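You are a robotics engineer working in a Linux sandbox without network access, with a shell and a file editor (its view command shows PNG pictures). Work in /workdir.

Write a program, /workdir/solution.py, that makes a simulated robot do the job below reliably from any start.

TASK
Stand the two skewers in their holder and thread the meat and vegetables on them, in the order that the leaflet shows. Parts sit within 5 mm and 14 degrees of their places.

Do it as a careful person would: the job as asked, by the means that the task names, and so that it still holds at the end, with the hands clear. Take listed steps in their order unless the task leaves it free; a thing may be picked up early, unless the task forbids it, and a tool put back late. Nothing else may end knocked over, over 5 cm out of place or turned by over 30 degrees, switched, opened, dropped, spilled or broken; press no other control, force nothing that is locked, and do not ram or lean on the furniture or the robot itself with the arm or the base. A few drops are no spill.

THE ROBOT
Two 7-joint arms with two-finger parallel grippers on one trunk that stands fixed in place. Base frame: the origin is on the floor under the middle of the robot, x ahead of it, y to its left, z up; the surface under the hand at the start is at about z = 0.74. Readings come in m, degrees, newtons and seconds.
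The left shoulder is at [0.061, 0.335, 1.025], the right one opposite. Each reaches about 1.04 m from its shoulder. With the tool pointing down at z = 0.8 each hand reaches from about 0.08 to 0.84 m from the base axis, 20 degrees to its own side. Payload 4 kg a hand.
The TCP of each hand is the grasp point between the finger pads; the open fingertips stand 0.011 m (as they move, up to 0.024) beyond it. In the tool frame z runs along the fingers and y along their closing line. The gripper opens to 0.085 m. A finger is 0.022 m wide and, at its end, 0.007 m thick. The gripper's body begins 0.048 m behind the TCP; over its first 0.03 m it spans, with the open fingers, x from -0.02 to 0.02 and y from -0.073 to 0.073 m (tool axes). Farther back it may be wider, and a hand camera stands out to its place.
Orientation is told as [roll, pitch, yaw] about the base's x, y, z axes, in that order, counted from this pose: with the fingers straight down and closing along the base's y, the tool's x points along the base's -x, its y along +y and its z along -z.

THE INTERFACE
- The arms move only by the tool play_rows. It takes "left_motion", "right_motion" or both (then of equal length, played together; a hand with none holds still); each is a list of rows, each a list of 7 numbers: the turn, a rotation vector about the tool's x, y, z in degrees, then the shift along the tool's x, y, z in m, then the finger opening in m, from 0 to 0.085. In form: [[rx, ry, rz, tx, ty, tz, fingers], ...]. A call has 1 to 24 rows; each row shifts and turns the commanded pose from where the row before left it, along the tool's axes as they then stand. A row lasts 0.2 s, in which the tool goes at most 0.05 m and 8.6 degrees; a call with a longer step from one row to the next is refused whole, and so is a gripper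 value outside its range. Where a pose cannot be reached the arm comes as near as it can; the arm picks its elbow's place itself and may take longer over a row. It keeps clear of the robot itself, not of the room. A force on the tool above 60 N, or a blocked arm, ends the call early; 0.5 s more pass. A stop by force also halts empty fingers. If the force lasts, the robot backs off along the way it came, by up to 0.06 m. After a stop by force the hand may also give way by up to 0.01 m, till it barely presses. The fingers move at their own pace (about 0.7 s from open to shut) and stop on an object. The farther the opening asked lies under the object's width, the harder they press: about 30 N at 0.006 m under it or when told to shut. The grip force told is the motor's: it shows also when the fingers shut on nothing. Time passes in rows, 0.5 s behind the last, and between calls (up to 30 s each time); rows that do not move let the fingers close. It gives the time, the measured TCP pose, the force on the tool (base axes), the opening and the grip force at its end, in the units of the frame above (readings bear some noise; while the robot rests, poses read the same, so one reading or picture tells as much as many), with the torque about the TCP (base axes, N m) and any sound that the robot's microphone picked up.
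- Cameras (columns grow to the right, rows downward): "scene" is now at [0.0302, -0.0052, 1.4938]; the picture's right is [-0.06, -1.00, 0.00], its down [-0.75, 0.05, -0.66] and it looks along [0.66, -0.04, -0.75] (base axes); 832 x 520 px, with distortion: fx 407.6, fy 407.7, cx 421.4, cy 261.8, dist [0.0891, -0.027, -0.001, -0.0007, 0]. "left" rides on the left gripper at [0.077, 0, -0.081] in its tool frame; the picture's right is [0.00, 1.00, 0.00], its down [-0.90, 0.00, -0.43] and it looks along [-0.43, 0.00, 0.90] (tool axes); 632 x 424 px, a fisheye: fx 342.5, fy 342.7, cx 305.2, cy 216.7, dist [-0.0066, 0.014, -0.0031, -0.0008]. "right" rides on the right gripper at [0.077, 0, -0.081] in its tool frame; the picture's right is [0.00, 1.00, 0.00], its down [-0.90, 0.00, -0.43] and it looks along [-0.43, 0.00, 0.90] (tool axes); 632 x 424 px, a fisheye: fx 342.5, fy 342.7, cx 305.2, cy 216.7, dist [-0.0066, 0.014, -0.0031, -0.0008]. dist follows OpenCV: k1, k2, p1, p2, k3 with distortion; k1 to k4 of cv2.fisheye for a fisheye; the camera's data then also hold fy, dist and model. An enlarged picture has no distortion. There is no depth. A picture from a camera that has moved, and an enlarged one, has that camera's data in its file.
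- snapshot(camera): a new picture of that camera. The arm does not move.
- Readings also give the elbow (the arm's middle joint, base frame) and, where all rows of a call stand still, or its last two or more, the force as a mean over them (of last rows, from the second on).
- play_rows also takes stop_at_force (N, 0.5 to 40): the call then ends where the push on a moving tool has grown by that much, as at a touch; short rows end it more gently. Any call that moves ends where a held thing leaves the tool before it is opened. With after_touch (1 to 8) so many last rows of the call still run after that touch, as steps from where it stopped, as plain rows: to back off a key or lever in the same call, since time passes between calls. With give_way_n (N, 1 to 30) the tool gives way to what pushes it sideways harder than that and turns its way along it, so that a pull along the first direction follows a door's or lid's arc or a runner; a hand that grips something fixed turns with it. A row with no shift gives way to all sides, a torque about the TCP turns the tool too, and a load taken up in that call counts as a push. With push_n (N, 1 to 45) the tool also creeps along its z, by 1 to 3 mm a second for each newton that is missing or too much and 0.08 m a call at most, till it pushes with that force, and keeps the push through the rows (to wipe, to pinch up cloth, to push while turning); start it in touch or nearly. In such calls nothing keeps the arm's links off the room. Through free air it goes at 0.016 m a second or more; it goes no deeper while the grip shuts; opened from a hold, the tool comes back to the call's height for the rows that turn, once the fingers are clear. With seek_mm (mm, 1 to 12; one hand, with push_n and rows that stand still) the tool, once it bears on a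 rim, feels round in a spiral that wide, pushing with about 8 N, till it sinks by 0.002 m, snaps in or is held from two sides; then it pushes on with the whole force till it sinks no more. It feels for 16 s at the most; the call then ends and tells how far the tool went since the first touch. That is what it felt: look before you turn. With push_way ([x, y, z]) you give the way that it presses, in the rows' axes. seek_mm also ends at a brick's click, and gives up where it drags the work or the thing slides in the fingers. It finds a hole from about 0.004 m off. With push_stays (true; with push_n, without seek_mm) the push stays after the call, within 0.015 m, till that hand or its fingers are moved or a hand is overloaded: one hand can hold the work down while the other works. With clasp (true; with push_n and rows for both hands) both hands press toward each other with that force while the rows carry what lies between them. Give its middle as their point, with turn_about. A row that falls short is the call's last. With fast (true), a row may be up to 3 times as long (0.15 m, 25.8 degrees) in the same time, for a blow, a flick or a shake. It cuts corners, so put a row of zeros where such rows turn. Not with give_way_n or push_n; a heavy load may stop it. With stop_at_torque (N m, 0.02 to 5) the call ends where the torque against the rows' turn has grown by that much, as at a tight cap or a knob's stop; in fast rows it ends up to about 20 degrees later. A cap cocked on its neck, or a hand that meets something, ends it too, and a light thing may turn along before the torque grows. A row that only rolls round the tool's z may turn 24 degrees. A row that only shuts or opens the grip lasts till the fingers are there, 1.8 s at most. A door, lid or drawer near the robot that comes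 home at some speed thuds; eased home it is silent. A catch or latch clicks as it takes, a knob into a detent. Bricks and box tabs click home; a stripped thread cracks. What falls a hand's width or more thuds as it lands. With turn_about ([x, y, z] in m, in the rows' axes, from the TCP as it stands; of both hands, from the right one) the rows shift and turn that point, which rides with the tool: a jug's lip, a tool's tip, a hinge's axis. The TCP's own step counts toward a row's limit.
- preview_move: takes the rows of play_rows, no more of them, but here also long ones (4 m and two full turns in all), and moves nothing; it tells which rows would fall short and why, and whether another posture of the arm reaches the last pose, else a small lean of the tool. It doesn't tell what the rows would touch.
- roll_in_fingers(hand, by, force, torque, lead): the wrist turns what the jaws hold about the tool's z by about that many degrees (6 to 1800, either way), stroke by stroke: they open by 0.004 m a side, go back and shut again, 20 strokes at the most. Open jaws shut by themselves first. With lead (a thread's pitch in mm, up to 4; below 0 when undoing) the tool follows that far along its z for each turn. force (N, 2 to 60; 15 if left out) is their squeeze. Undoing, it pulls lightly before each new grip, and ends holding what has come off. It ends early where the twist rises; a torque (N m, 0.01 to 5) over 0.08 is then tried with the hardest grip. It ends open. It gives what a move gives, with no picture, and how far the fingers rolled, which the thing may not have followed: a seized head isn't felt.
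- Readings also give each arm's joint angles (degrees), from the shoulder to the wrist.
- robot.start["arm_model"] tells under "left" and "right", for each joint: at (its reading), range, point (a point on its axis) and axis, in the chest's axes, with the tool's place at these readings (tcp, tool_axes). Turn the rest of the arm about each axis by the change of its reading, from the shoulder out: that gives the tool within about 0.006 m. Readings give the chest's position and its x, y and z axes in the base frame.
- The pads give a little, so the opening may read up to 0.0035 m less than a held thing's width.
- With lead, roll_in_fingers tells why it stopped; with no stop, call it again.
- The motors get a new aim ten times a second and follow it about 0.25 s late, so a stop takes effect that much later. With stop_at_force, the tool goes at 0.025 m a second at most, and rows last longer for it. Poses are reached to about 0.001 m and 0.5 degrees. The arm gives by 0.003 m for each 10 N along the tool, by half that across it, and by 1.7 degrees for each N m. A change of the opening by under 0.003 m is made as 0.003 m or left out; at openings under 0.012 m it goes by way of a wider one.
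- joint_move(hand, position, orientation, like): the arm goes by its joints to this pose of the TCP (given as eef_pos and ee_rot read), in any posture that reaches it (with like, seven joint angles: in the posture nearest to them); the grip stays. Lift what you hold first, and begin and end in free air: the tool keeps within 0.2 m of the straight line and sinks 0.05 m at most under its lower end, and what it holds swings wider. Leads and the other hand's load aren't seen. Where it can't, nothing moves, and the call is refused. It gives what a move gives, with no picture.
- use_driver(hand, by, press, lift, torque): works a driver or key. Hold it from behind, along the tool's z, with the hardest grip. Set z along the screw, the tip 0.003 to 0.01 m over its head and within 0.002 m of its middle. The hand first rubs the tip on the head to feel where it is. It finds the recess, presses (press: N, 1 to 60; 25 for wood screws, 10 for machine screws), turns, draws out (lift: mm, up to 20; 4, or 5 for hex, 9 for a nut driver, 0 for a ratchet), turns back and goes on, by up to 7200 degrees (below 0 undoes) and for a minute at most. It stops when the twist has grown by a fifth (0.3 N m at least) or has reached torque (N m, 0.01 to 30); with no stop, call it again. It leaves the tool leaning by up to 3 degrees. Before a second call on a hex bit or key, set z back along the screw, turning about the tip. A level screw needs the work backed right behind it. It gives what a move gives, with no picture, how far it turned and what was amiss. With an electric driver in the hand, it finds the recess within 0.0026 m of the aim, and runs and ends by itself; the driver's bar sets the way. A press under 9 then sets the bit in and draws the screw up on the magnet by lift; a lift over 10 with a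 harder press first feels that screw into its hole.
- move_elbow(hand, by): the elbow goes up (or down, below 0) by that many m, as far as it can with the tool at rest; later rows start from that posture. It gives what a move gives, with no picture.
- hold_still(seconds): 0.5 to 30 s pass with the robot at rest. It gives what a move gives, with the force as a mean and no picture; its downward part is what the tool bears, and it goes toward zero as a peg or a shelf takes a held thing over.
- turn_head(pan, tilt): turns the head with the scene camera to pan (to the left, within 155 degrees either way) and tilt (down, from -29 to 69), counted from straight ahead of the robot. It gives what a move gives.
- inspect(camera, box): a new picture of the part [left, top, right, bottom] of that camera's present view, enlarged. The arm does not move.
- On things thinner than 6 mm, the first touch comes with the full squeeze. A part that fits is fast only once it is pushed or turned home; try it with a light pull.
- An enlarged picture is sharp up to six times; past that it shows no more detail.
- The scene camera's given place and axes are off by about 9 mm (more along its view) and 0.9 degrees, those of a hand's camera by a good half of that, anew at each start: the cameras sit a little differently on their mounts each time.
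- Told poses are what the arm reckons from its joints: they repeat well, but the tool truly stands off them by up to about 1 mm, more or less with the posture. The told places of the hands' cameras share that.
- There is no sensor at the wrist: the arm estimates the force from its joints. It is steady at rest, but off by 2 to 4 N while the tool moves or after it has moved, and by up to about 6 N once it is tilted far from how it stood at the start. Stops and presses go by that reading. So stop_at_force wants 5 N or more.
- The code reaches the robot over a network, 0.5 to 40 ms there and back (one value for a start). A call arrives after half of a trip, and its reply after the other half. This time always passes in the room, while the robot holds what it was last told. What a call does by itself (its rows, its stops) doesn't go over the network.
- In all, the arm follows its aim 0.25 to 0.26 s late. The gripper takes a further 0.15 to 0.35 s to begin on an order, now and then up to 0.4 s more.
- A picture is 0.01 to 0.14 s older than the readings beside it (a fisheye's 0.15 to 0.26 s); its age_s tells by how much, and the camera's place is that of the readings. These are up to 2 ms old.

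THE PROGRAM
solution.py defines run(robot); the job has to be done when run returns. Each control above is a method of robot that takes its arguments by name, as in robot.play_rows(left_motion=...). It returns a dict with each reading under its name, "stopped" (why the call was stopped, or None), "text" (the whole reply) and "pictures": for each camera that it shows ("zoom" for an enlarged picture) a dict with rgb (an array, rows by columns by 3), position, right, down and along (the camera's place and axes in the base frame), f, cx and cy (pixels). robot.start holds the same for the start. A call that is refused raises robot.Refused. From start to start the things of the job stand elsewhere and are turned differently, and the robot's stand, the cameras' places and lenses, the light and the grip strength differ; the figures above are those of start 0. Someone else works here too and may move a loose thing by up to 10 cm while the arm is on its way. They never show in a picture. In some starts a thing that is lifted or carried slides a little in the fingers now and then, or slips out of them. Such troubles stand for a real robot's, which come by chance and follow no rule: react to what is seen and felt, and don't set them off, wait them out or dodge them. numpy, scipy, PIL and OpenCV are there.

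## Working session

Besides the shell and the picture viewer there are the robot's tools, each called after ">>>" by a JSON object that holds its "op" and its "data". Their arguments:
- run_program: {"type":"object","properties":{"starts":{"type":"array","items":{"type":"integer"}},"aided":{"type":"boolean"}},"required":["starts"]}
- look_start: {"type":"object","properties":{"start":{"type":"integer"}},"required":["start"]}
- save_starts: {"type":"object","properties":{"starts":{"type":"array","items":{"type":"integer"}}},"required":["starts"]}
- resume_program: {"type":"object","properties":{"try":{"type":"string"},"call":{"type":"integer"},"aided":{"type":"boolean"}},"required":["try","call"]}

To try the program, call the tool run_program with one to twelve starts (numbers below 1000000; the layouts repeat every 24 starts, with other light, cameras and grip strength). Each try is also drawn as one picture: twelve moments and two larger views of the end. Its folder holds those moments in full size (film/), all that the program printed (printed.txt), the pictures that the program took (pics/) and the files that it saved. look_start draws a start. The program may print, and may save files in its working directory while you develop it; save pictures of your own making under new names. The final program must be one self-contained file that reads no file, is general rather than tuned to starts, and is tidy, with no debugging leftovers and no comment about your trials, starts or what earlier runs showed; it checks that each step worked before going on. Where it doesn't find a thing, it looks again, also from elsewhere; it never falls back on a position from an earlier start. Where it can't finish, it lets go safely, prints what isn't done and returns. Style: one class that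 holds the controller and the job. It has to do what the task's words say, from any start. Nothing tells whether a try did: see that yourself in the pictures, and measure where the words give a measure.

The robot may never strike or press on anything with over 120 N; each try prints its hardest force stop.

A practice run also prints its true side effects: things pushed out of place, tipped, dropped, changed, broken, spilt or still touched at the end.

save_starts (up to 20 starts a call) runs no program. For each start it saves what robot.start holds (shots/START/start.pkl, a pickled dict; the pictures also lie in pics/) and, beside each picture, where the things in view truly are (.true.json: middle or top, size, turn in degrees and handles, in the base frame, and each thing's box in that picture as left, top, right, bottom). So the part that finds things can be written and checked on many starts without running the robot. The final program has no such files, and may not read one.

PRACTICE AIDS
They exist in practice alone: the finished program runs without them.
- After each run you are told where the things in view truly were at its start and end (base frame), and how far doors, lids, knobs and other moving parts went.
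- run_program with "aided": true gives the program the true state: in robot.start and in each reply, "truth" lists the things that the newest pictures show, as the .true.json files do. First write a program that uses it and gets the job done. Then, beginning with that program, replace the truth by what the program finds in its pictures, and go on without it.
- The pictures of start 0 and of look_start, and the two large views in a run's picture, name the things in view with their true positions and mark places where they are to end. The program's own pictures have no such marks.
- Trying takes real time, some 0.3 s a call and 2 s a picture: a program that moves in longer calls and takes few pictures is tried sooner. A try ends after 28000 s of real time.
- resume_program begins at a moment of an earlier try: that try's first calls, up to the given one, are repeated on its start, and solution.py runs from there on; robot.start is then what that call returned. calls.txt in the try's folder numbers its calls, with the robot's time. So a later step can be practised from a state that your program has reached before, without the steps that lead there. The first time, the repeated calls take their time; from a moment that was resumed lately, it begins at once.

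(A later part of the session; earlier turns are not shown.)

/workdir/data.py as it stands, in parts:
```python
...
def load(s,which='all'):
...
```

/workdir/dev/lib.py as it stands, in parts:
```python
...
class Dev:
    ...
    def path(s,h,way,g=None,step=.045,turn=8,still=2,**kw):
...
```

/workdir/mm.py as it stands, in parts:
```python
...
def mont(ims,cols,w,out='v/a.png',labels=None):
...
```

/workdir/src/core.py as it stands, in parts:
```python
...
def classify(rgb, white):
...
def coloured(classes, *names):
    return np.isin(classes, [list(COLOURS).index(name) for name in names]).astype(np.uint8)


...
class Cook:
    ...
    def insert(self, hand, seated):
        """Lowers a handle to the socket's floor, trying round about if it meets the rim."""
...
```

```bash
cd /workdir && head -50 runs/011_start0/out.txt | cut -c1-260; echo; head -150 runs/011_start1/out.txt | cut -c1-260
```

```text
0/0 > prepare
   elbow 2 right [-11  28 -22  81  11  73 169] [0.2532, -0.3749, 1.3961]
   mv 9 l 1 [680.0 320.0 1070.0|180 0 55] err [-0.8 -0.2 0.2] q [  2  15   0 110 -53  -1  52] ey 0.33 g 85.3 0.0  
   mv 15 r 1 [680.0 -320.0 1070.0|180 0 55] err [0.2 0.1 0.1] q [  0  15  -2 110 -64  -2  63] ey -0.33 g 85.3 0.1  
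   pic 0 scene (520, 832)
   pic 1 scene (520, 832)
   mv 19 l 1 [680.0 370.0 1070.0|180 0 55] err [0.7 -0.1 0.7] q [-21  17 -18 109 -48   0  54] ey 0.38 g 85.3 0.1  
   mv 22 r 1 [680.0 -590.0 1070.0|180 0 55] err [0.0 -0.1 1.2] q [-59  30 -36  94 -42  17  70] ey -0.51 g 85.3 0.1  
   elbow 23 right [-49  26 -20  95 -59  23  84] [0.1779, -0.474, 1.4018]
   pic 2 scene (518, 832)
   pic 3 scene (518, 832)
   mv 26 l 1 [668.0 -80.0 870.0|180 0 55] err [0.9 0.3 -1.5] q [ 36  55 -23  85 -78 -53  56] ey 0.13 g 85.3 0.0  
   pic 4 left (424, 632)
   mv 29 l 1 [648.0 0.0 890.0|225 0 30] err [-0.6 0.2 -0.2] q [  31   60  -32   51 -122  -83   73] ey 0.15 g 85.3 0.0  
   pic 5 left (424, 632)
   mv 31 l 1 [588.0 -50.0 900.0|180 0 5] err [0.5 -0.1 -0.2] q [  19   60  -53   54 -132  -80  120] ey 0.22 g 85.3 0.0  
   pic 6 left (424, 632)
   mv 34 l 1 [608.0 -30.0 880.0|125 0 28] err [0.0 -0.1 0.5] q [  -5   59  -66   86 -115  -45  162] ey 0.37 g 85.3 0.1  
   pic 7 left (424, 632)
   mv 36 l 2 [668.0 -10.0 880.0|140 0 45] err [-0.3 0.3 -0.1] q [ -4  53 -48  97 -74 -19 106] ey 0.36 g 85.3 0.1  
   pic 8 left (424, 632)
   mv 39 l 1 [680.0 370.0 1070.0|180 0 55] err [0.4 -0.1 0.5] q [-45  24 -52 109 -86 -14  98] ey 0.45 g 85.3 0.0  
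   elbow 41 left [-29  18 -29 109 -87  -4  95] [0.169, 0.3969, 1.4262]
   mv 45 r 2 [668.0 -140.0 870.0|180 0 55] err [-0.3 -0.1 -0.1] q [  4  49 -35 115 -49 -54  42] ey -0.31 g 85.3 0.0  
   pic 9 right (424, 632)
   mv 47 r 1 [648.0 -220.0 890.0|135 0 30] err [0.1 -0.3 -0.3] q [   2   48  -41   85 -113  -67   69] ey -0.33 g 85.3 0.1  
   pic 10 right (424, 632)
   mv 49 r 1 [588.0 -170.0 900.0|180 0 5] err [-0.5 -0.1 0.3] q [ -13   52  -63   81 -129  -72  126] ey -0.41 g 85.3 0.0  
   pic 11 right (424, 632)
   mv 52 r 1 [668.0 -210.0 880.0|220 0 45] err [-0.2 0.2 -0.1] q [-41  60 -67 105 -91 -20 148] ey -0.57 g 85.3 0.0  
   pic 12 right (424, 632)
   mv 55 r 1 [680.0 -590.0 1070.0|180 0 55] err [-0.6 -0.7 -0.1] q [ -78   52  -83   94 -109  -29  157] ey -0.65 g 85.3 0.1  
   elbow 57 right [ -74   42  -68   94 -136  -18  176] [0.1259, -0.602, 1.3391]
TROUBLE too few views to calibrate the cameras
57/92 > recover
57/92 > prepare
   elbow 58 right [ -74   43  -68   94 -136  -18  176] [0.1261, -0.6031, 1.3391]
   pic 13 scene (520, 832)
   pic 14 scene (520, 832)
   pic 15 scene (518, 832)
   pic 16 scene (518, 832)
   mv 64 l 2 [663.4 -75.8 870.0|180 0 55] err [0.3 -0.0 -0.5] q [ 32  56 -30  86 -74 -58  57] ey 0.15 g 85.3 0.0  
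   pic 17 left (424, 632)
   mv 66 l 1 [637.9 -0.1 890.0|225 0 30] err [-0.8 -0.0 0.4] q [  29   60  -39   54 -116  -84   69] ey 0.16 g 85.3 0.2  
   pic 18 left (424, 632)
   mv 69 l 1 [586.4 -42.6 900.0|180 0 5] err [0.9 -0.2 -0.7] q [  16   61  -59   55 -126  -82  118] ey 0.23 g 85.3 0.1  
   pic 19 left (424, 632)
   mv 71 l 1 [610.1 -24.4 880.0|125 0 28] err [-0.0 0.3 0.0] q [  -7   63  -72   86 -110  -50  159] ey 0.39 g 85.3 0.1  
   pic 20 left (424, 632)
   mv 74 l 2 [655.4 7.1 880.0|140 0 45] err [-0.5 -0.2 0.3] q [-12  58 -60 100 -71 -28 110] ey 0.41 g 85.3 0.0  

0/0 > prepare
   mv 7 l 1 [680.0 320.0 1070.0|180 0 55] err [-0.2 0.1 -0.1] q [  3  15   2 110 -49  -1  48] ey 0.33 g 85.2 0.2  
   mv 14 r 1 [680.0 -320.0 1070.0|180 0 55] err [-0.4 0.1 0.3] q [  3  15   2 110 -49  -1  48] ey -0.33 g 85.2 0.0  
   pic 0 scene (520, 832)
   pic 1 scene (520, 832)
   mv 18 l 1 [680.0 442.0 1070.0|180 0 55] err [0.2 -0.2 0.0] q [-43  21 -34 106 -38   3  54] ey 0.43 g 85.2 0.1  
   mv 20 r 1 [680.0 -518.0 1070.0|180 0 55] err [0.3 -0.5 0.5] q [-56  26 -40 101 -35   9  59] ey -0.48 g 85.2 0.0  
   elbow 22 right [-45  23 -24 102 -62  14  82] [0.1702, -0.4479, 1.414]
   pic 2 scene (518, 832)
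   pic 3 scene (518, 832)
   mv 25 l 1 [642.0 -8.0 870.0|180 0 55] err [-0.8 -0.8 1.0] q [ 25  52 -32 101 -67 -58  48] ey 0.20 g 85.2 0.0  
   pic 4 left (424, 632)
   mv 28 l 1 [622.0 72.0 890.0|225 0 30] err [0.0 0.3 -0.1] q [  20   53  -39   71 -117  -77   65] ey 0.22 g 85.2 0.1  
   pic 5 left (424, 632)
   mv 30 l 1 [562.0 22.0 900.0|180 0 5] err [0.4 -0.3 -0.6] q [   6   55  -60   72 -128  -75  115] ey 0.30 g 85.2 0.2  
   pic 6 left (424, 632)
   mv 32 l 1 [582.0 42.0 880.0|125 0 28] err [-0.3 0.2 0.0] q [ -17   60  -74   97 -110  -46  160] ey 0.45 g 85.2 0.0  
   pic 7 left (424, 632)
   mv 35 l 2 [642.0 62.0 880.0|140 0 45] err [-0.1 -0.1 1.2] q [-21  59 -66 107 -68 -30 111] ey 0.47 g 85.2 0.1  
   pic 8 left (424, 632)
   mv 38 l 1 [680.0 442.0 1070.0|180 0 55] err [0.8 0.7 -1.0] q [-64  38 -74 106 -87 -24 116] ey 0.56 g 85.2 0.1  
   elbow 40 left [ -50   24  -45  107 -115   -4  133] [0.1601, 0.4628, 1.411]
   mv 44 r 2 [642.0 -68.0 870.0|180 0 55] err [1.6 -0.7 -2.2] q [ 10  54 -45 111 -57 -65  48] ey -0.28 g 85.2 0.0  
   pic 9 right (424, 632)
   mv 46 r 1 [622.0 -148.0 890.0|135 0 30] err [0.0 0.2 0.4] q [   7   53  -51   82 -108  -78   62] ey -0.30 g 85.2 0.1  
   pic 10 right (424, 632)
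   mv 49 r 1 [562.0 -98.0 900.0|180 0 5] err [0.2 -0.3 -0.2] q [  -7   57  -72   80 -121  -78  114] ey -0.38 g 85.2 0.0  
   pic 11 right (424, 632)
   mv 51 r 1 [582.0 -118.0 880.0|235 0 28] err [0.1 -0.2 1.0] q [ -30   67  -85  102 -104  -54  162] ey -0.53 g 85.2 0.1  
   pic 12 right (424, 632)
   mv 53 r 1 [642.0 -138.0 880.0|220 0 45] err [-0.2 0.3 -1.1] q [-35  70 -80 110 -72 -39 130] ey -0.57 g 85.2 0.1  
   pic 13 right (424, 632)
   elbow 57 right [-20  44 -41 110 -19  -5  57] [0.3311, -0.4359, 1.3291]
   mv 60 r 1 [680.0 -518.0 1070.0|180 0 55] err [0.8 -0.7 -1.1] q [-58  28 -44 101 -20   8  45] ey -0.50 g 85.2 0.2  
   elbow 62 right [-46  23 -26 102 -61  14  82] [0.1687, -0.451, 1.4131]
   pic 14 scene (518, 832)
   pic 15 scene (518, 832)
   pic 16 scene (518, 832)
  holder [ 0.7194 -0.0507  0.3852] {'left': array([0.719 , 0.0088]), 'right': array([ 0.7198, -0.1102])} {'left': '[-4.0 1.4 9.2]', 'right': '[-4.9 1.3 -0.1]', 'scene': '[-1.4 -8.0 1.0]'} {'scene': array([-0.005, -0.024]), 'left': array([-0.01  , -0.0219]), 'r
62/106 > survey skewer
   mv 67 l 1 [680.0 429.3 1070.0|180 0 55] err [-0.3 0.0 -0.1] q [ -47   22  -42  107 -114   -3  130] ey 0.45 g 85.2 0.1  
   elbow 68 left [ -47   22  -42  107 -114   -3  130] [0.1612, 0.4481, 1.416]
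   mv 69 r 1 [680.0 -530.7 1070.0|180 0 55] err [-0.4 0.0 -0.5] q [-48  24 -27 101 -62  14  84] ey -0.46 g 85.2 0.1  
   pic 17 scene (518, 832)
   pic 18 scene (518, 832)
   la[693 246] la[749 182] la[672 -36] ch[631 104] ch[814  91] ch[684 394] ch[ 442 -257] ch[ 442 -212] ch[ 440 -336] ch[444 124] ch[445 207] ch[443  -7] ch[ 444 -153] ch[442  41] ch[ 440 -294] ch[449 300] ch[446  79] ch[442 -48] ch[446 255] ch[449 -92] ch[446 
69/116 > examine {kind=lamb centre=[672.2 -35.6 754.0]}
   mv 73 l 1 [667.2 62.6 824.4|149 0 32] err [-2.5 -0.3 0.0] q [   0   51  -36   93 -113  -21  135] ey 0.34 g 85.2 0.1  
   pic 19 left (632, 632)
   mv 75 l 1 [584.2 -74.2 824.4|149 0 32] err [-0.0 0.2 0.7] q [  24   48  -26   94 -108  -23  111] ey 0.21 g 85.2 0.0  
   pic 20 left (632, 632)
   {kind=lamb centre=[665.6 -35.4 758.5] flat=False tilt=15 yaw=-10} TRUE [0.666, -0.036, 0.757] err [-0.4 0.6 1.5] yaw -9.0 tilt 14
75/127 > plan_move {kind=lamb centre=[665.6 -35.4 758.5] flat=False tilt=15 yaw=-10} left
  127 -> ({hand=left pose=[662.4 -35.6 770.7|183 -0 15] width=0.0330 hold=0.0110 put_tilt=0.0653 cost=0.0000}, [647.9 168.8 779.8|173 0 0])
75/127 > take {kind=lamb centre=[665.6 -35.4 758.5] flat=False tilt=15 yaw=-10} {hand=left pose=[662.4 -35.6 770.7|183 -0 15] width=0.0330 hold=0.0110 put_tilt=0.0653 cost=0.0000}
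   mv 78 l 1 [662.4 -35.6 815.7|183 -0 15] err [0.0 -0.2 -0.4] q [  22   62  -33   56 -134  -61  119] ey 0.19 g 42.4 0.0  
   pic 21 left (632, 632)
   mv 81 l 1 [662.4 -36.5 770.7|183 -0 15] err [0.3 0.5 0.3] q [  23   66  -32   58 -132  -57  116] ey 0.19 g 42.4 0.2  
   mv 82 l 1 [662.4 -36.5 770.7|183 -0 15] err [0.4 -0.3 0.3] q [  22   66  -33   58 -132  -57  116] ey 0.19 g 42.4 0.0  
   mv 83 l 1 [662.4 -36.5 770.7|183 -0 15] err [-0.7 0.7 -0.5] q [  23   65  -32   59 -132  -56  115] ey 0.19 g 42.4 0.0  
   mv 84 l 1 [662.4 -36.5 770.7|183 -0 15] err [0.4 -0.4 -0.2] q [  23   66  -33   58 -132  -57  116] ey 0.19 g 42.4 0.1  
   fingers l (0.0333) 0.0332 0.1
   fingers l (0.0365, 0.0316) 0.0312 0.2
   fingers l (0.0348, 0.0299) 0.0304 0.3
   fingers l (0.0331, 0.0282) 0.0292 1.0
   fingers l (0.0314, 0.0268) 0.0288 3.1
   fingers l (0.0300, 0.0260) 0.0284 3.8
   fingers l (0.0292, 0.0255) 0.0284 5.5
   mv 100 l 1 [662.4 -36.5 815.7|183 -0 15] err [0.3 0.1 0.4] q [  22   62  -33   56 -135  -61  119] ey 0.19 g 28.4 6.3  
100/163 > put left [647.9 168.8 779.8|173 0 0]
   mv 102 l 1 [647.9 168.8 824.8|173 0 0] err [-0.3 -0.2 0.7] q [  -3   60  -43   65 -140  -70  148] ey 0.35 g 28.4 6.0  
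   mv 104 l 1 [647.9 168.8 779.8|173 0 0] err [-0.2 -0.3 0.3] q [  -2   62  -41   67 -140  -64  148] ey 0.35 g 28.4 6.2  
   fingers l (0.0450) 0.0456 0.1
   mv 107 l 1 [647.7 168.5 825.2|173 0 0] err [0.2 0.3 -0.3] q [  -3   60  -43   65 -141  -69  149] ey 0.36 g 45.6 0.0  
107/175 > survey skewer
   mv 109 l 1 [680.0 429.3 1070.0|180 0 55] err [-0.5 1.1 -0.5] q [ -45   22  -40  107 -126   -2  141] ey 0.44 g 45.6 0.1  
   elbow 110 left [ -45   22  -40  107 -126   -2  141] [0.162, 0.4422, 1.4169]
   pic 22 scene (518, 832)
   pic 23 scene (518, 832)
   la[649 170] la[693 246] la[749 182] ch[631 104] ch[814  91] ch[684 393] ch[ 442 -257] ch[ 442 -212] ch[ 436 -334] ch[445 125] ch[445 207] ch[ 440 -295] ch[443  -9] ch[442  40] ch[ 444 -152] ch[449 300] ch[442 -49] ch[446 255] ch[446  80] ch[449 -90] ch[446 
110/183 > examine {kind=tomato centre=[758.9 -95.0 760.5]}
   mv 114 r 1 [685.6 -34.2 823.4|199 0 32] err [-1.5 0.9 1.2] q [ 45  50  31  89 -54  21  36] ey -0.11 g 85.2 0.0  
   pic 24 right (632, 632)
   mv 116 r 1 [737.7 -185.5 823.4|199 0 32] err [0.3 -0.3 -0.8] q [ 22  49  20  88 -58  22  57] ey -0.22 g 85.2 0.1  
   pic 25 right (632, 632)
   {kind=tomato centre=[756.4 -96.7 760.5] flat=True tilt=0 yaw=13} TRUE [0.757, -0.095, 0.76] err [-0.6 -1.7 0.5] yaw -167.0 tilt 0
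116/194 > plan_move {kind=tomato centre=[756.4 -96.7 760.5] flat=True tilt=0 yaw=13} right
  195 -> ({hand=right pose=[753.2 -97.4 773.5|193 -0 15] width=0.0340 hold=0.0101 put_tilt=15.0000 cost=0.0000}, [673.3 -288.7 780.7|45 0 15])
116/195 > take {kind=tomato centre=[756.4 -96.7 760.5] flat=True tilt=0 yaw=13} {hand=right pose=[753.2 -97.4 773.5|193 -0 15] width=0.0340 hold=0.0101 put_tilt=15.0000 cost=0.0000}
   mv 119 r 2 [753.2 -97.4 818.5|193 -0 15] err [0.2 0.4 0.5] q [ 36  64  45  55 -45  60  15] ey -0.12 g 43.2 0.0  
   pic 26 right (632, 632)
   mv 122 r 1 [752.9 -96.7 773.5|193 -0 15] err [0.1 -0.4 0.3] q [ 35  67  43  57 -46  55  17] ey -0.11 g 43.2 0.0  
   mv 123 r 1 [752.9 -96.7 773.5|193 -0 15] err [0.4 -0.2 -0.0] q [ 36  67  43  56 -46  55  16] ey -0.11 g 43.2 0.0  
   mv 124 r 1 [752.9 -96.7 773.5|193 -0 15] err [-0.7 0.7 -0.1] q [ 35  67  42  57 -46  55  17] ey -0.11 g 43.2 0.0  
   mv 125 r 1 [752.9 -96.7 773.5|193 -0 15] err [0.4 -0.0 -0.0] q [ 36  67  43  56 -46  55  16] ey -0.11 g 43.2 0.0  
   fingers r (0.0343) 0.0348 0.1
   fingers r (0.0375, 0.0326) 0.034 1.7
   fingers r (0.0358, 0.0314) 0.0336 3.2
   fingers r (0.0346, 0.0306) 0.0332 5.4
   mv 134 r 1 [752.9 -96.7 818.5|193 -0 15] err [-0.5 -0.6 -0.0] q [ 36  64  45  55 -46  60  15] ey -0.11 g 33.2 6.0  
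134/224 > put right [673.3 -288.7 780.7|45 0 15]
   mv 139 r 2 [673.3 -288.7 825.7|45 0 15] err [0.6 0.2 -0.7] q [  27   74   70   44  -52   96 -120] ey -0.16 g 33.2 5.0  
   mv 142 r 1 [673.3 -288.7 780.7|45 0 15] err [0.4 -0.1 0.3] q [  28   77   71   47  -54   92 -119] ey -0.15 g 33.2 5.4  
   fingers r (0.0460) 0.0464 0.1
   mv 144 r 1 [673.6 -288.7 826.1|45 -0 15] err [0.2 0.1 -0.2] q [  27   74   71   45  -52   96 -120] ey -0.15 g 46.4 0.0  
144/242 > survey skewer
   mv 152 r 2 [680.0 -530.7 1070.0|180 0 55] err [-1.2 0.4 1.0] q [-11  22  24 102 -84  32  96] ey -0.37 g 46.4 0.1  
   pic 27 scene (518, 832)
   pic 28 scene (518, 832)
   la[649 170] la[693 246] la[749 182] ch[631 104] ch[684 393] ch[814  91] ch[ 442 -257] ch[ 442 -212] ch[444 125] ch[ 441 -336] ch[443  -8] ch[445 207] ch[ 439 -295] ch[443  41] ch[ 445 -153] ch[449 300] ch[442 -48] ch[446 255] ch[446  81] ch[449 -92] ch[446 
152/256 > examine {kind=chicken centre=[813.9 91.2 753.5]}
   mv 156 l 1 [786.5 185.6 823.9|162 0 32] err [-0.1 -0.0 -0.6] q [  -8   58  -35   75 -128  -28  152] ey 0.38 g 85.2 0.1  
   pic 29 left (632, 632)
   mv 158 l 1 [737.2 33.4 823.9|162 0 32] err [0.1 -0.0 0.0] q [  12   56  -26   76 -126  -29  133] ey 0.27 g 85.2 0.1  
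   pic 30 left (632, 632)
   {kind=chicken centre=[814.3 91.3 753.5] flat=True tilt=0 yaw=76} TRUE [0.815, 0.091, 0.754] err [-0.7 0.3 -0.5] yaw 75.0 tilt 0
158/264 > plan_move {kind=chicken centre=[814.3 91.3 753.5] flat=True tilt=0 yaw=76} right
  265 -> ({hand=left pose=[811.2 92.1 767.4|166 -0 15] width=0.0350 hold=0.0091 put_tilt=15.0000 cost=0.0000}, [608.6 225.5 780.6|290 0 15])
158/265 > take {kind=chicken centre=[814.3 91.3 753.5] flat=True tilt=0 yaw=76} {hand=left pose=[811.2 92.1 767.4|166 -0 15] width=0.0350 hold=0.0091 put_tilt=15.0000 cost=0.0000}
   mv 161 l 2 [811.2 92.1 812.4|166 -0 15] err [-0.1 0.0 -1.0] q [  11   74  -39   28 -139  -69  166] ey 0.26 g 44.4 0.2  
   pic 31 left (632, 632)
   mv 163 l 1 [811.6 91.9 767.4|166 -0 15] err [-0.3 0.4 0.4] q [  10   77  -39   30 -137  -65  164] ey 0.27 g 44.4 0.0  
   mv 164 l 1 [811.6 91.9 767.4|166 -0 15] err [0.0 0.1 -0.1] q [  10   78  -39   29 -137  -65  164] ey 0.26 g 44.4 0.0  
   fingers l (0.0353) 0.0372 2.4
   fingers l (0.0385, 0.0343) 0.0372 3.8
   fingers l (0.0375, 0.0338) 0.0368 5.2
   mv 171 l 1 [811.6 91.9 812.4|166 -0 15] err [0.0 -0.0 0.8] q [  11   75  -40   27 -138  -70  166] ey 0.26 g 36.8 5.9  
171/286 > put left [608.6 225.5 780.6|290 0 15]
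   mv 176 l 3 [608.6 225.5 825.6|290 0 15] err [0.2 -0.4 -0.4] q [  10   54  -15   67 -156  -72   40] ey 0.28 g 36.8 5.6  
   mv 178 l 1 [608.6 225.5 780.6|290 0 15] err [-0.1 -0.0 -0.1] q [  10   57  -14   70 -154  -67   37] ey 0.27 g 36.8 4.8  
   fingers l (0.0470) 0.0468 0.1
   mv 180 l 1 [608.5 225.4 825.6|290 0 15] err [0.0 -0.1 0.0] q [  10   53  -16   68 -155  -72   39] ey 0.28 g 46.8 0.1  
180/303 > survey skewer
   mv 186 l 2 [680.0 429.3 1070.0|180 0 55] err [-0.3 -0.7 -0.3] q [ -46   22  -42  107 -118   -4  134] ey 0.45 g 46.8 0.0  
   elbow 187 left [ -46   22  -42  107 -118   -4  134] [0.162, 0.4461, 1.4158]
   pic 32 scene (518, 832)
   pic 33 scene (518, 832)
   la[649 170] la[693 246] la[749 182] ch[631 104] ch[684 393] ch[ 442 -256] ch[609 230] ch[ 441 -212] ch[444 125] ch[ 441 -337] ch[445 206] ch[ 439 -294] ch[443   9] ch[ 444 -148] ch[442  51] ch[442 -36] ch[449 300] ch[446 255] ch[446  87] ch[448 -98] ch[447 
187/314 > stand {middle=[605.3 35.0 758.0] way=[14.4 -999.9 0.0]}
187/314 > examine_skewer {middle=[605.3 35.0 758.0] way=[14.4 -999.9 0.0]}
   mv 190 l 1 [617.1 43.1 862.1|149 0 3] err [-0.7 -0.2 0.2] q [   6   60  -54   63 -133  -74  158] ey 0.30 g 84.8 0.0  
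   pic 34 left (632, 632)
   mv 194 l 2 [527.3 10.6 835.8|149 0 40] err [-0.0 -0.1 0.4] q [  5  46 -44 120 -54 -35  63] ey 0.31 g 84.8 0.1  
   pic 35 left (632, 632)
   stripe 2.461 [-0.1 0.0 0.1]
   stripe 2.056 [-0.5 -0.0 -0.2]
   mv 197 l 1 [680.0 429.3 1070.0|180 0 55] err [0.4 0.6 -0.9] q [-40  20 -32 107 -44   2  58] ey 0.43 g 84.8 0.1  
   {middle=[603.4 28.1 757.1] way=[2.2 -999.4 34.1]} [603.5 -30.9 759.1] TRUE [0.604, -0.053, 0.759] err [-0.4 0.2 0.9] yaw -180.0 tilt 90
197/332 > plan_skewer {middle=[603.4 28.1 757.1] way=[2.2 -999.4 34.1]} [603.5 -30.9 759.1]
  332 -> {hand=left socket=left pose=[603.6 -34.5 779.5|90 0 -10] way=[978.3 0.0 -207.2]}
```

View /workdir/runs/011_start1/film.png

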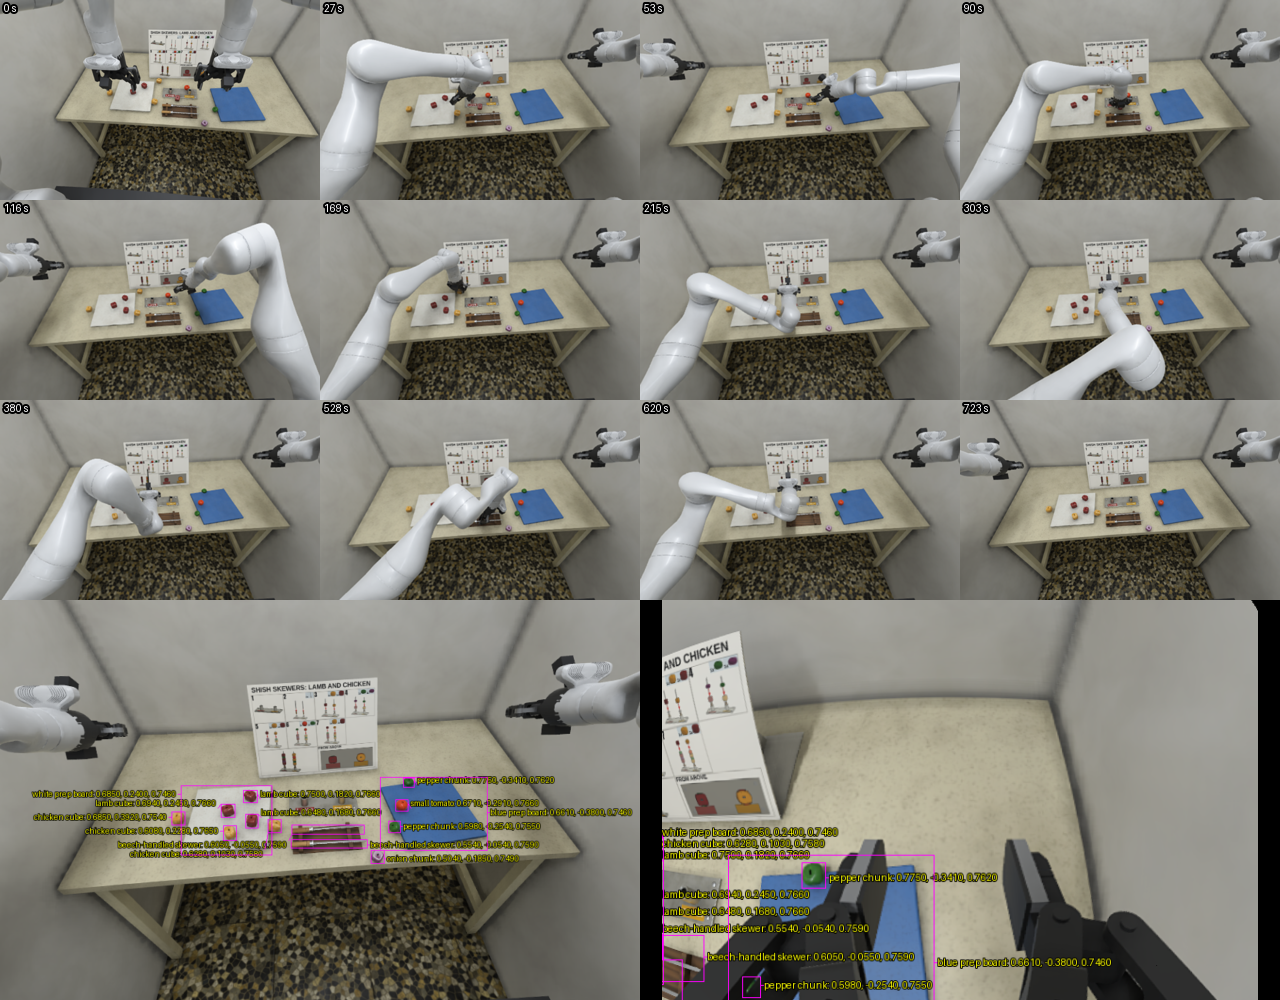

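```bash
cd /workdir && sed -n 150,260p runs/011_start1/out.txt | cut -c1-230; ls runs/011_start1/pics | head -50 | tr '\n' ' '; cat mm.py
```

```text
  332 -> {hand=left socket=left pose=[603.6 -34.5 779.5|90 0 -10] way=[978.3 0.0 -207.2]}
   mv 202 l 1 [603.6 -34.5 824.5|90 0 -10] err [1.1 0.1 -0.0] q [36 65 -4 39 12 82 49] ey 0.11 g 24.4 0.0  
   pic 36 left (632, 632)
   stripe 2.457 [0.3 0.0 0.0]
   mv 204 l 1 [603.6 -34.5 779.5|90 0 -10] err [-0.3 -0.2 -0.0] q [36 68 -4 41 12 78 48] ey 0.10 g 24.4 0.0  
   fingers l (0) 0.006 21.9
   mv 207 l 1 [603.6 -34.5 824.5|90 0 -10] err [0.4 0.1 -0.6] q [36 65 -5 38 12 83 50] ey 0.11 g 6.0 21.7  
   mv 210 l 2 [710.2 27.1 895.3|116 0 78] err [-0.0 -0.2 0.2] q [-32  90 -76  89 -20   7 111] ey 0.56 g 6.0 22.1  
210/355 > skewer_in_hand left [0.0 -0.0 20.7] [978.3 0.0 -207.2]
   pic 37 scene (518, 832)
  357 -> ([-7.2 13.3 16.5], [936.4 225.9 -268.5])
   mv 215 l 3 [705.1 22.0 897.4|180 0 74] err [-0.1 0.9 -0.1] q [  5  79 -67 101 -27 -94  63] ey 0.30 g 6.0 22.0  
215/366 > insert left [705.1 22.0 842.4|180 0 74]
   mv 216 l 1 [705.1 22.0 885.4|180 0 74] err [-0.3 -0.5 -0.3] q [  6  80 -66 101 -26 -95  62] ey 0.30 g 6.0 21.8  
   mv 217 l 1 [705.1 22.0 885.4|180 0 74] err [0.3 0.2 -0.1] q [  6  80 -66 101 -26 -94  62] ey 0.30 g 6.0 21.3  
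   !! ["stopped in row 2 (left hand): the force on the tool changed by as much as was asked; the commanded pose now lies on the row's line, as far along as the tool got"] F [-3.5, -1.4, 0.1]
   mv 219 l 1 [705.1 22.0 838.4|180 0 74] err [1.3 -0.0 33.0] q [  6  82 -64 100 -24 -95  61] ey 0.30 g 6.0 22.0 stopped in row 2 (left hand): the force on the tool changed by as much as was asked; the commanded pose now lies on t
   mv 220 l 1 [707.6 22.0 885.4|180 0 74] err [-1.0 -0.0 -0.5] q [  6  80 -65 101 -26 -94  61] ey 0.30 g 6.0 21.8  
   mv 221 l 1 [707.6 22.0 885.4|180 0 74] err [0.0 -0.0 0.7] q [  6  80 -66 100 -27 -94  62] ey 0.30 g 6.0 21.8  
   !! ["stopped in row 2 (left hand): the force on the tool changed by as much as was asked; the commanded pose now lies on the row's line, as far along as the tool got"] F [-2.2, -0.5, -0.6]
   mv 222 l 1 [707.6 22.0 838.4|180 0 74] err [0.8 -0.3 32.8] q [  6  82 -64 100 -24 -94  61] ey 0.30 g 6.0 22.0 stopped in row 2 (left hand): the force on the tool changed by as much as was asked; the commanded pose now lies on t
   mv 224 l 1 [702.6 22.0 885.4|180 0 74] err [-0.7 0.3 0.1] q [  6  80 -65 101 -26 -95  61] ey 0.30 g 6.0 21.5  
   mv 225 l 1 [702.6 22.0 885.4|180 0 74] err [0.0 0.3 -0.0] q [  6  80 -65 101 -26 -95  61] ey 0.30 g 6.0 21.9  
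   !! ["stopped in row 2 (left hand): the force on the tool changed by as much as was asked; the commanded pose now lies on the row's line, as far along as the tool got"] F [-1.4, -1.1, 1.6]
   mv 226 l 1 [702.6 22.0 838.4|180 0 74] err [0.1 0.6 32.6] q [  6  82 -64 101 -25 -95  60] ey 0.29 g 6.0 21.5 stopped in row 2 (left hand): the force on the tool changed by as much as was asked; the commanded pose now lies on th
   mv 227 l 1 [705.1 24.5 885.4|180 0 74] err [-0.1 -0.8 -0.5] q [  6  80 -65 101 -27 -94  62] ey 0.30 g 6.0 21.9  
   mv 228 l 1 [705.1 24.5 885.4|180 0 74] err [-0.2 0.3 0.9] q [  5  80 -65 102 -26 -94  61] ey 0.30 g 6.0 22.1  
   !! ["stopped in row 1 (left hand): the force on the tool changed by as much as was asked; the commanded pose now lies on the row's line, as far along as the tool got"] F [-2.5, -1.7, -0.1]
   mv 230 l 1 [705.1 24.5 838.4|180 0 74] err [0.0 -0.4 32.5] q [  6  81 -64 101 -24 -94  60] ey 0.30 g 6.0 21.5 stopped in row 1 (left hand): the force on the tool changed by as much as was asked; the commanded pose now lies on t
   mv 231 l 1 [705.1 19.5 885.4|180 0 74] err [0.2 0.4 -0.3] q [  6  80 -65 100 -26 -94  61] ey 0.29 g 6.0 21.5  
   mv 232 l 1 [705.1 19.5 885.4|180 0 74] err [0.3 0.4 -0.2] q [  6  80 -65 100 -26 -94  61] ey 0.29 g 6.0 22.1  
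   mv 233 l 1 [705.1 19.5 885.4|180 0 74] err [-0.8 -0.3 0.6] q [  6  80 -65 101 -26 -94  61] ey 0.29 g 6.0 22.1  
   mv 234 l 1 [705.1 19.5 885.4|180 0 74] err [0.3 0.5 -0.5] q [  6  80 -65 100 -26 -94  61] ey 0.29 g 6.0 21.4  
   !! ["stopped in row 2 (left hand): the force on the tool changed by as much as was asked; the commanded pose now lies on the row's line, as far along as the tool got"] F [-0.5, -1.8, -1.6]
   mv 236 l 1 [705.1 19.5 838.4|180 0 74] err [0.6 0.1 32.5] q [  7  82 -64 100 -25 -95  60] ey 0.29 g 6.0 21.7 stopped in row 2 (left hand): the force on the tool changed by as much as was asked; the commanded pose now lies on th
TROUBLE the handle does not go into the socket
236/407 > recover
   mv 237 l 1 [705.7 19.6 895.9|181 0 74] err [-0.7 -0.7 -0.4] q [  6  78 -65 100 -28 -94  61] ey 0.29 g 6.0 21.7  
237/409 > put left [603.3 -34.8 780.7|90 0 -10]
   elbow 240 left [ 33  56 -13 102 -48 -65  26] [0.3541, 0.1459, 1.2639]
   mv 244 l 1 [603.4 -34.8 825.7|90 0 -10] err [0.0 -0.3 -0.2] q [40 65  8 39  1 83 54] ey 0.09 g 6.0 21.9  
   mv 247 l 1 [603.3 -34.8 780.7|90 0 -10] err [0.9 0.1 1.0] q [40 68  8 40  1 78 53] ey 0.09 g 6.0 21.7  
   fingers l (0.0270) 0.0268 0.0
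   mv 249 l 1 [604.5 -34.7 825.5|90 0 -10] err [-0.5 0.3 0.7] q [40 65 10 38 -1 83 54] ey 0.09 g 26.8 0.0  
   fingers l (0.0348) 0.0348 0.1
   mv 251 l 1 [604.2 -34.4 871.2|90 0 -10] err [0.2 -0.3 0.0] q [40 63 10 34 -1 90 55] ey 0.09 g 34.8 0.2  
251/432 > survey skewer
   mv 257 l 2 [680.0 429.3 1070.0|180 0 55] err [-0.1 0.6 -0.5] q [-42  21 -36 107  -6   2  21] ey 0.43 g 34.8 0.0  
   pic 38 scene (518, 832)
   pic 39 scene (518, 832)
   la[649 170] la[693 246] la[749 182] ch[631 104] ch[684 393] ch[ 442 -257] ch[609 230] ch[ 442 -213] ch[444 125] ch[ 439 -336] ch[443   6] ch[445 206] ch[ 444 -153] ch[ 440 -294] ch[443  48] ch[441 -36] ch[449 300] ch[446 254] c
257/442 > stand {middle=[557.2 34.2 758.0] way=[11.6 -999.9 0.0]}
257/442 > examine_skewer {middle=[557.2 34.2 758.0] way=[11.6 -999.9 0.0]}
   mv 261 l 1 [571.1 44.3 861.6|146 0 4] err [0.1 -1.4 0.2] q [ 23  45 -11  75   8  57  -2] ey 0.22 g 84.8 0.2  
   pic 40 left (632, 632)
   mv 264 l 2 [478.8 10.9 835.9|146 0 39] err [-0.4 0.2 -0.2] q [ 52  34  17 129  12 -21 -20] ey 0.15 g 84.8 0.1  
   pic 41 left (632, 632)
   stripe 1.344 [1.6 -0.1 -0.6]
   stripe 2.119 [-0.3 -0.0 -0.1]
   mv 267 l 1 [680.0 429.3 1070.0|180 0 55] err [1.1 0.5 -1.0] q [-21  17  -8 108  98 -10 -89] ey 0.38 g 84.8 0.1  
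   {middle=[555.2 28.1 758.5] way=[-2.7 -999.3 37.6]} [555.0 -31.2 760.7] TRUE [0.556, -0.053, 0.759] err [-1.0 0.2 2.5] yaw 180.0 tilt 90
267/456 > plan_skewer {middle=[555.2 28.1 758.5] way=[-2.7 -999.3 37.6]} [555.0 -31.2 760.7]
  456 -> {hand=left socket=left pose=[555.0 -36.9 776.4|90 0 -20] way=[926.2 -0.0 -377.1]}
   mv 273 l 2 [555.0 -36.9 821.4|90 0 -20] err [-1.8 -0.0 0.5] q [  57   69   46   43  154  -89 -118] ey 0.00 g 24.4 0.1  
   pic 42 left (632, 632)
   stripe 2.552 [0.4 -0.0 0.0]
   mv 276 l 1 [555.0 -36.9 776.4|90 0 -20] err [0.4 -0.2 0.6] q [  57   72   46   44  153  -85 -119] ey -0.00 g 24.0 0.1  
   fingers l (0) 0.006 22.2
   mv 278 l 1 [555.0 -36.9 821.4|90 0 -20] err [-0.3 0.5 -0.2] q [  57   69   47   42  153  -90 -118] ey 0.00 g 6.0 21.1  
   mv 282 l 2 [712.3 22.7 897.3|116 0 68] err [0.6 -1.1 -0.0] q [ 10  55   8  88  76 -59 -41] ey 0.28 g 6.0 21.3  
282/479 > skewer_in_hand left [0.0 -0.0 16.7] [926.2 -0.0 -377.1]
   pic 43 scene (518, 832)
  480 -> ([-5.8 11.6 14.9], [881.7 196.9 -428.7])
   mv 286 l 2 [708.0 20.3 897.8|180 0 64] err [-0.1 -0.3 -0.1] q [ 75  65  61 100   1 -11 -62] ey -0.04 g 6.0 22.0  
286/488 > insert left [708.0 20.3 842.8|180 0 64]
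   mv 288 l 1 [708.0 20.3 885.8|180 0 64] err [-0.3 0.6 0.2] q [ 75  66  60 101   0 -12 -62] ey -0.04 g 6.0 21.4  
   mv 289 l 1 [708.0 20.3 885.8|180 0 64] err [0.6 -0.5 0.5] q [ 74  66  60 101   0 -13 -62] ey -0.04 g 6.0 22.1  
   mv 290 l 1 [708.0 20.3 885.8|180 0 64] err [-0.2 -0.0 -1.0] q [ 75  67  61 101  -1 -13 -62] ey -0.04 g 6.0 21.9  
   !! ["stopped in row 1 (left hand): the force on the tool changed by as much as was asked; the commanded pose now lies on the row's line, as far along as the tool got"] F [-1.7, -2.0, -0.2]
   mv 291 l 1 [708.0 20.3 838.8|180 0 64] err [-0.2 0.2 34.3] q [ 75  68  60 101  -2 -14 -63] ey -0.05 g 6.0 22.2 stopped in row 1 (left hand): the force on the tool changed by as much as was asked; the commanded pose now lies on 
   mv 292 l 1 [710.5 20.3 885.8|180 0 64] err [0.4 -0.2 -0.5] q [ 74  66  60 100   0 -12 -62] ey -0.04 g 6.0 21.5  
   mv 293 l 1 [710.5 20.3 885.8|180 0 64] err [-0.3 -0.0 0.0] q [ 74  66  60 100   0 -13 -62] ey -0.04 g 6.0 21.7  
   !! ["stopped in row 1 (left hand): the force on the tool changed by as much as was asked; the commanded pose now lies on the row's line, as far along as the tool got"] F [-0.1, 0.1, -0.4]
   mv 295 l 1 [710.5 20.3 838.8|180 0 64] err [0.1 0.6 34.2] q [ 74  68  60 100  -2 -14 -62] ey -0.04 g 6.0 22.2 stopped in row 1 (left hand): the force on the tool changed by as much as was asked; the commanded pose now lies on t
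   mv 296 l 1 [705.5 20.3 885.8|180 0 64] err [-0.3 -0.1 0.1] q [ 75  66  60 101  -1 -13 -61] ey -0.04 g 6.0 21.9  
   !! ["stopped in row 1 (left hand): the force on the tool changed by as much as was asked; the commanded pose now lies on the row's line, as far along as the tool got"] F [-3.0, -1.5, 1.8]
   mv 298 l 1 [705.5 20.3 838.8|180 0 64] err [0.1 0.7 34.2] q [ 75  68  60 101  -2 -14 -61] ey -0.05 g 6.0 21.5 stopped in row 1 (left hand): the force on the tool changed by as much as was asked; the commanded pose now lies on t
   mv 299 l 1 [708.0 22.8 885.8|180 0 64] err [0.2 -0.8 -0.4] q [ 74  66  60 101  -1 -13 -60] ey -0.04 g 6.0 22.2  
   mv 300 l 1 [708.0 22.8 885.8|180 0 64] err [-0.0 -0.0 0.6] q [ 74  66  60 101  -1 -13 -60] ey -0.04 g 6.0 21.3  
   !! ["stopped in row 1 (left hand): the force on the tool changed by as much as was asked; the commanded pose now lies on the row's line, as far along as the tool got"] F [-1.4, -1.0, -0.3]
   mv 301 l 1 [708.0 22.8 838.8|180 0 64] err [-0.1 0.3 33.7] q [ 74  68  60 101  -3 -14 -61] ey -0.04 g 6.0 21.7 stopped in row 1 (left hand): the force on the tool changed by as much as was asked; the commanded pose now lies on 
   mv 302 l 1 [708.0 17.8 885.8|180 0 64] err [-0.3 -0.4 0.2] q [ 75  66  60 100  -2 -12 -60] ey -0.04 g 6.0 21.8  
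   mv 304 l 1 [708.0 17.8 885.8|180 0 64] err [0.4 -0.5 0.0] q [ 75  66  60 100  -2 -12 -60] ey -0.04 g 6.0 21.7  
   mv 305 l 1 [708.0 17.8 885.8|180 0 64] err [-0.2 0.5 0.0] q [ 74  66  60 101  -2 -13 -60] ey -0.04 g 6.0 21.3  
   mv 306 l 1 [708.0 17.8 885.8|180 0 64] err [0.3 -0.1 -0.2] q [ 75  66  60 100  -2 -12 -60] ey -0.04 g 6.0 21.7  
   !! ["stopped in row 2 (left hand): the force on the tool changed by as much as was asked; the commanded pose now lies on the row's line, as far along as the tool got"] F [-0.7, -0.5, 0.2]
   mv 307 l 1 [708.0 17.8 838.8|180 0 64] err [0.8 -0.4 33.2] q [ 74  68  60 100  -4 -13 -60] ey -0.04 g 6.0 21.8 stopped in row 2 (left hand): the force on the tool changed by as much as was asked; the commanded pose now lies on 
TROUBLE the handle does not go into the socket
307/525 > recover
   mv 308 l 1 [708.8 17.4 897.0|180 0 64] err [-1.0 0.5 -0.2] q [ 75  64  60 100  -2 -11 -58] ey -0.04 g 6.0 21.7  
308/527 > put left [555.4 -37.2 778.1|90 -0 -20]
   elbow 312 left [ 51  50  17  99 -59 -33  21] [0.2669, 0.08, 1.2929]
   mv 317 l 2 [555.3 -37.2 823.1|90 -0 -20] err [-0.1 0.5 0.2] q [48 66 14 41  2 88 50] ey 0.05 g 6.0 21.7  
   mv 319 l 1 [555.4 -37.2 778.1|90 -0 -20] err [0.9 -0.2 0.9] q [48 68 14 43  2 83 48] ey 0.04 g 6.0 21.8  
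   fingers l (0.0270) 0.0268 0.0
   mv 322 l 1 [556.1 -37.5 823.1|90 -0 -20] err [-0.3 -0.5 0.7] q [48 66 14 41  3 88 49] ey 0.05 g 26.8 0.1  
   fingers l (0.0348) 0.0348 0.0
   mv 324 l 1 [555.5 -38.0 868.8|90 -0 -20] err [0.2 0.7 0.1] q [48 63 16 38  2 93 51] ey 0.05 g 34.8 0.1  
324/551 > survey skewer
   mv 330 l 2 [680.0 429.3 1070.0|180 0 55] err [-1.4 -0.2 1.3] q [-42  20 -34 107  -7   2  21] ey 0.43 g 34.8 0.1  
   pic 44 scene (518, 832)
000_left.json 000_left.png 000_right.json 000_right.png 000_scene.json 000_scene.png 007_scene.json 007_scene.png 010_scene.json 010_scene.png 015_zoom.json 015_zoom.png 016_zoom.json 016_zoom.png 018_left.json 018_left.png 021_left.json 021_left.png 023_left.json 023_left.png 025_left.json 025_left.png 028_left.json 028_left.png 033_right.json 033_right.png 036_right.json 036_right.png 038_right.json 038_right.png 040_right.json 040_right.png 043_right.json 043_right.png 048_zoom.json 048_zoom.png 049_zoom.json 049_zoom.png 050_zoom.json 050_zoom.png 055_zoom.json 055_zoom.png 056_zoom.json 056_zoom.png 059_zoom.json 059_zoom.png 061_zoom.json 061_zoom.png 064_zoom.json 064_zoom.png import sys,pickle,cv2,numpy as np,glob
def run_dir(n): return glob.glob(f'/workdir/runs/{int(n):03d}_*')[0]
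def log(n): return pickle.load(open(run_dir(n)+'/log.pkl','rb'))
def mont(ims,cols,w,out='v/a.png',labels=None):
    T=[]
    for k,im in enumerate(ims):
        s=w/im.shape[1]; im=cv2.resize(np.ascontiguousarray(im),None,fx=s,fy=s,interpolation=cv2.INTER_AREA if s<1 else cv2.INTER_CUBIC)
        if labels is not None: cv2.putText(im,str(labels[k]),(4,16),0,.55,(255,0,255),2)
        T.append(im)
    rows=[]
    for i in range(0,len(T),cols):
        r=T[i:i+cols]; H=max(t.shape[0] for t in r); row=np.zeros((H,w*cols,3),np.uint8)
        for j,t in enumerate(r): row[:t.shape[0],j*w:j*w+t.shape[1]]=t[:,:w]
        rows.append(row)
    cv2.imwrite('/workdir/'+out,np.vstack(rows)[:,:,::-1])
if __name__=='__main__':
    L=log(sys.argv[1]); cols=int(sys.argv[2]); w=int(sys.argv[3])
    idx=[int(a) for a in sys.argv[4:]] or range(len(L))
    mont([L[i]['pic']['rgb'] for i in idx],cols,w,labels=[f"{i} {L[i]['tag']}" for i in idx])
```

```bash
cd /workdir && cat > vw.py <<'E'
import sys,pickle,glob,cv2,numpy as np
sys.path.insert(0,'/workdir/src')
from mm import mont
np.set_printoptions(suppress=True,precision=4,linewidth=200)
def rd(run,start): return f'/workdir/runs/{int(run):03d}_start{start}'
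def views(run,start,idx=None):
    d=rd(run,start); L=pickle.load(open(d+'/views.pkl','rb'))
    F=sorted((f for f in glob.glob(d+'/pics/*.png') if not f.split('/')[-1].startswith('000')),key=lambda f:int(f.split('/')[-1].split('_')[0]))
    out={}
    for i,(l,f) in enumerate(zip(L,F)):
        if idx is None or i in idx:
            v=l['view']; v.rgb=cv2.imread(f)[:,:,::-1].copy(); v.white=l['white']; v.t=l['t']; v.file=f; out[i]=v
    return out
if __name__=='__main__':
    run,start,cols,w=sys.argv[1:5]; idx=[int(a) for a in sys.argv[5:]]
    V=views(run,start,idx); mont([V[i].rgb for i in idx],int(cols),int(w),labels=idx)
E
python3 - <<'E'
from vw import *
import core as C
V=views(11,1,[17,18,37,43])
ims=[]
for i in (17,18):
    v=V[i]; ims.append(v.rgb)
for i in (37,43):
    v=V[i]; ims.append(v.rgb)
for i in (37,43):
    v=V[i]; cl=C.classify(v.rgb,v.white); m=C.coloured(cl,'handle','chicken'); im=v.rgb.copy(); im[m>0]=(im[m>0]*.5+(0,120,0)).astype(np.uint8); ims.append(im)
mont(ims,2,700)
E
```

```text
(no output)
```

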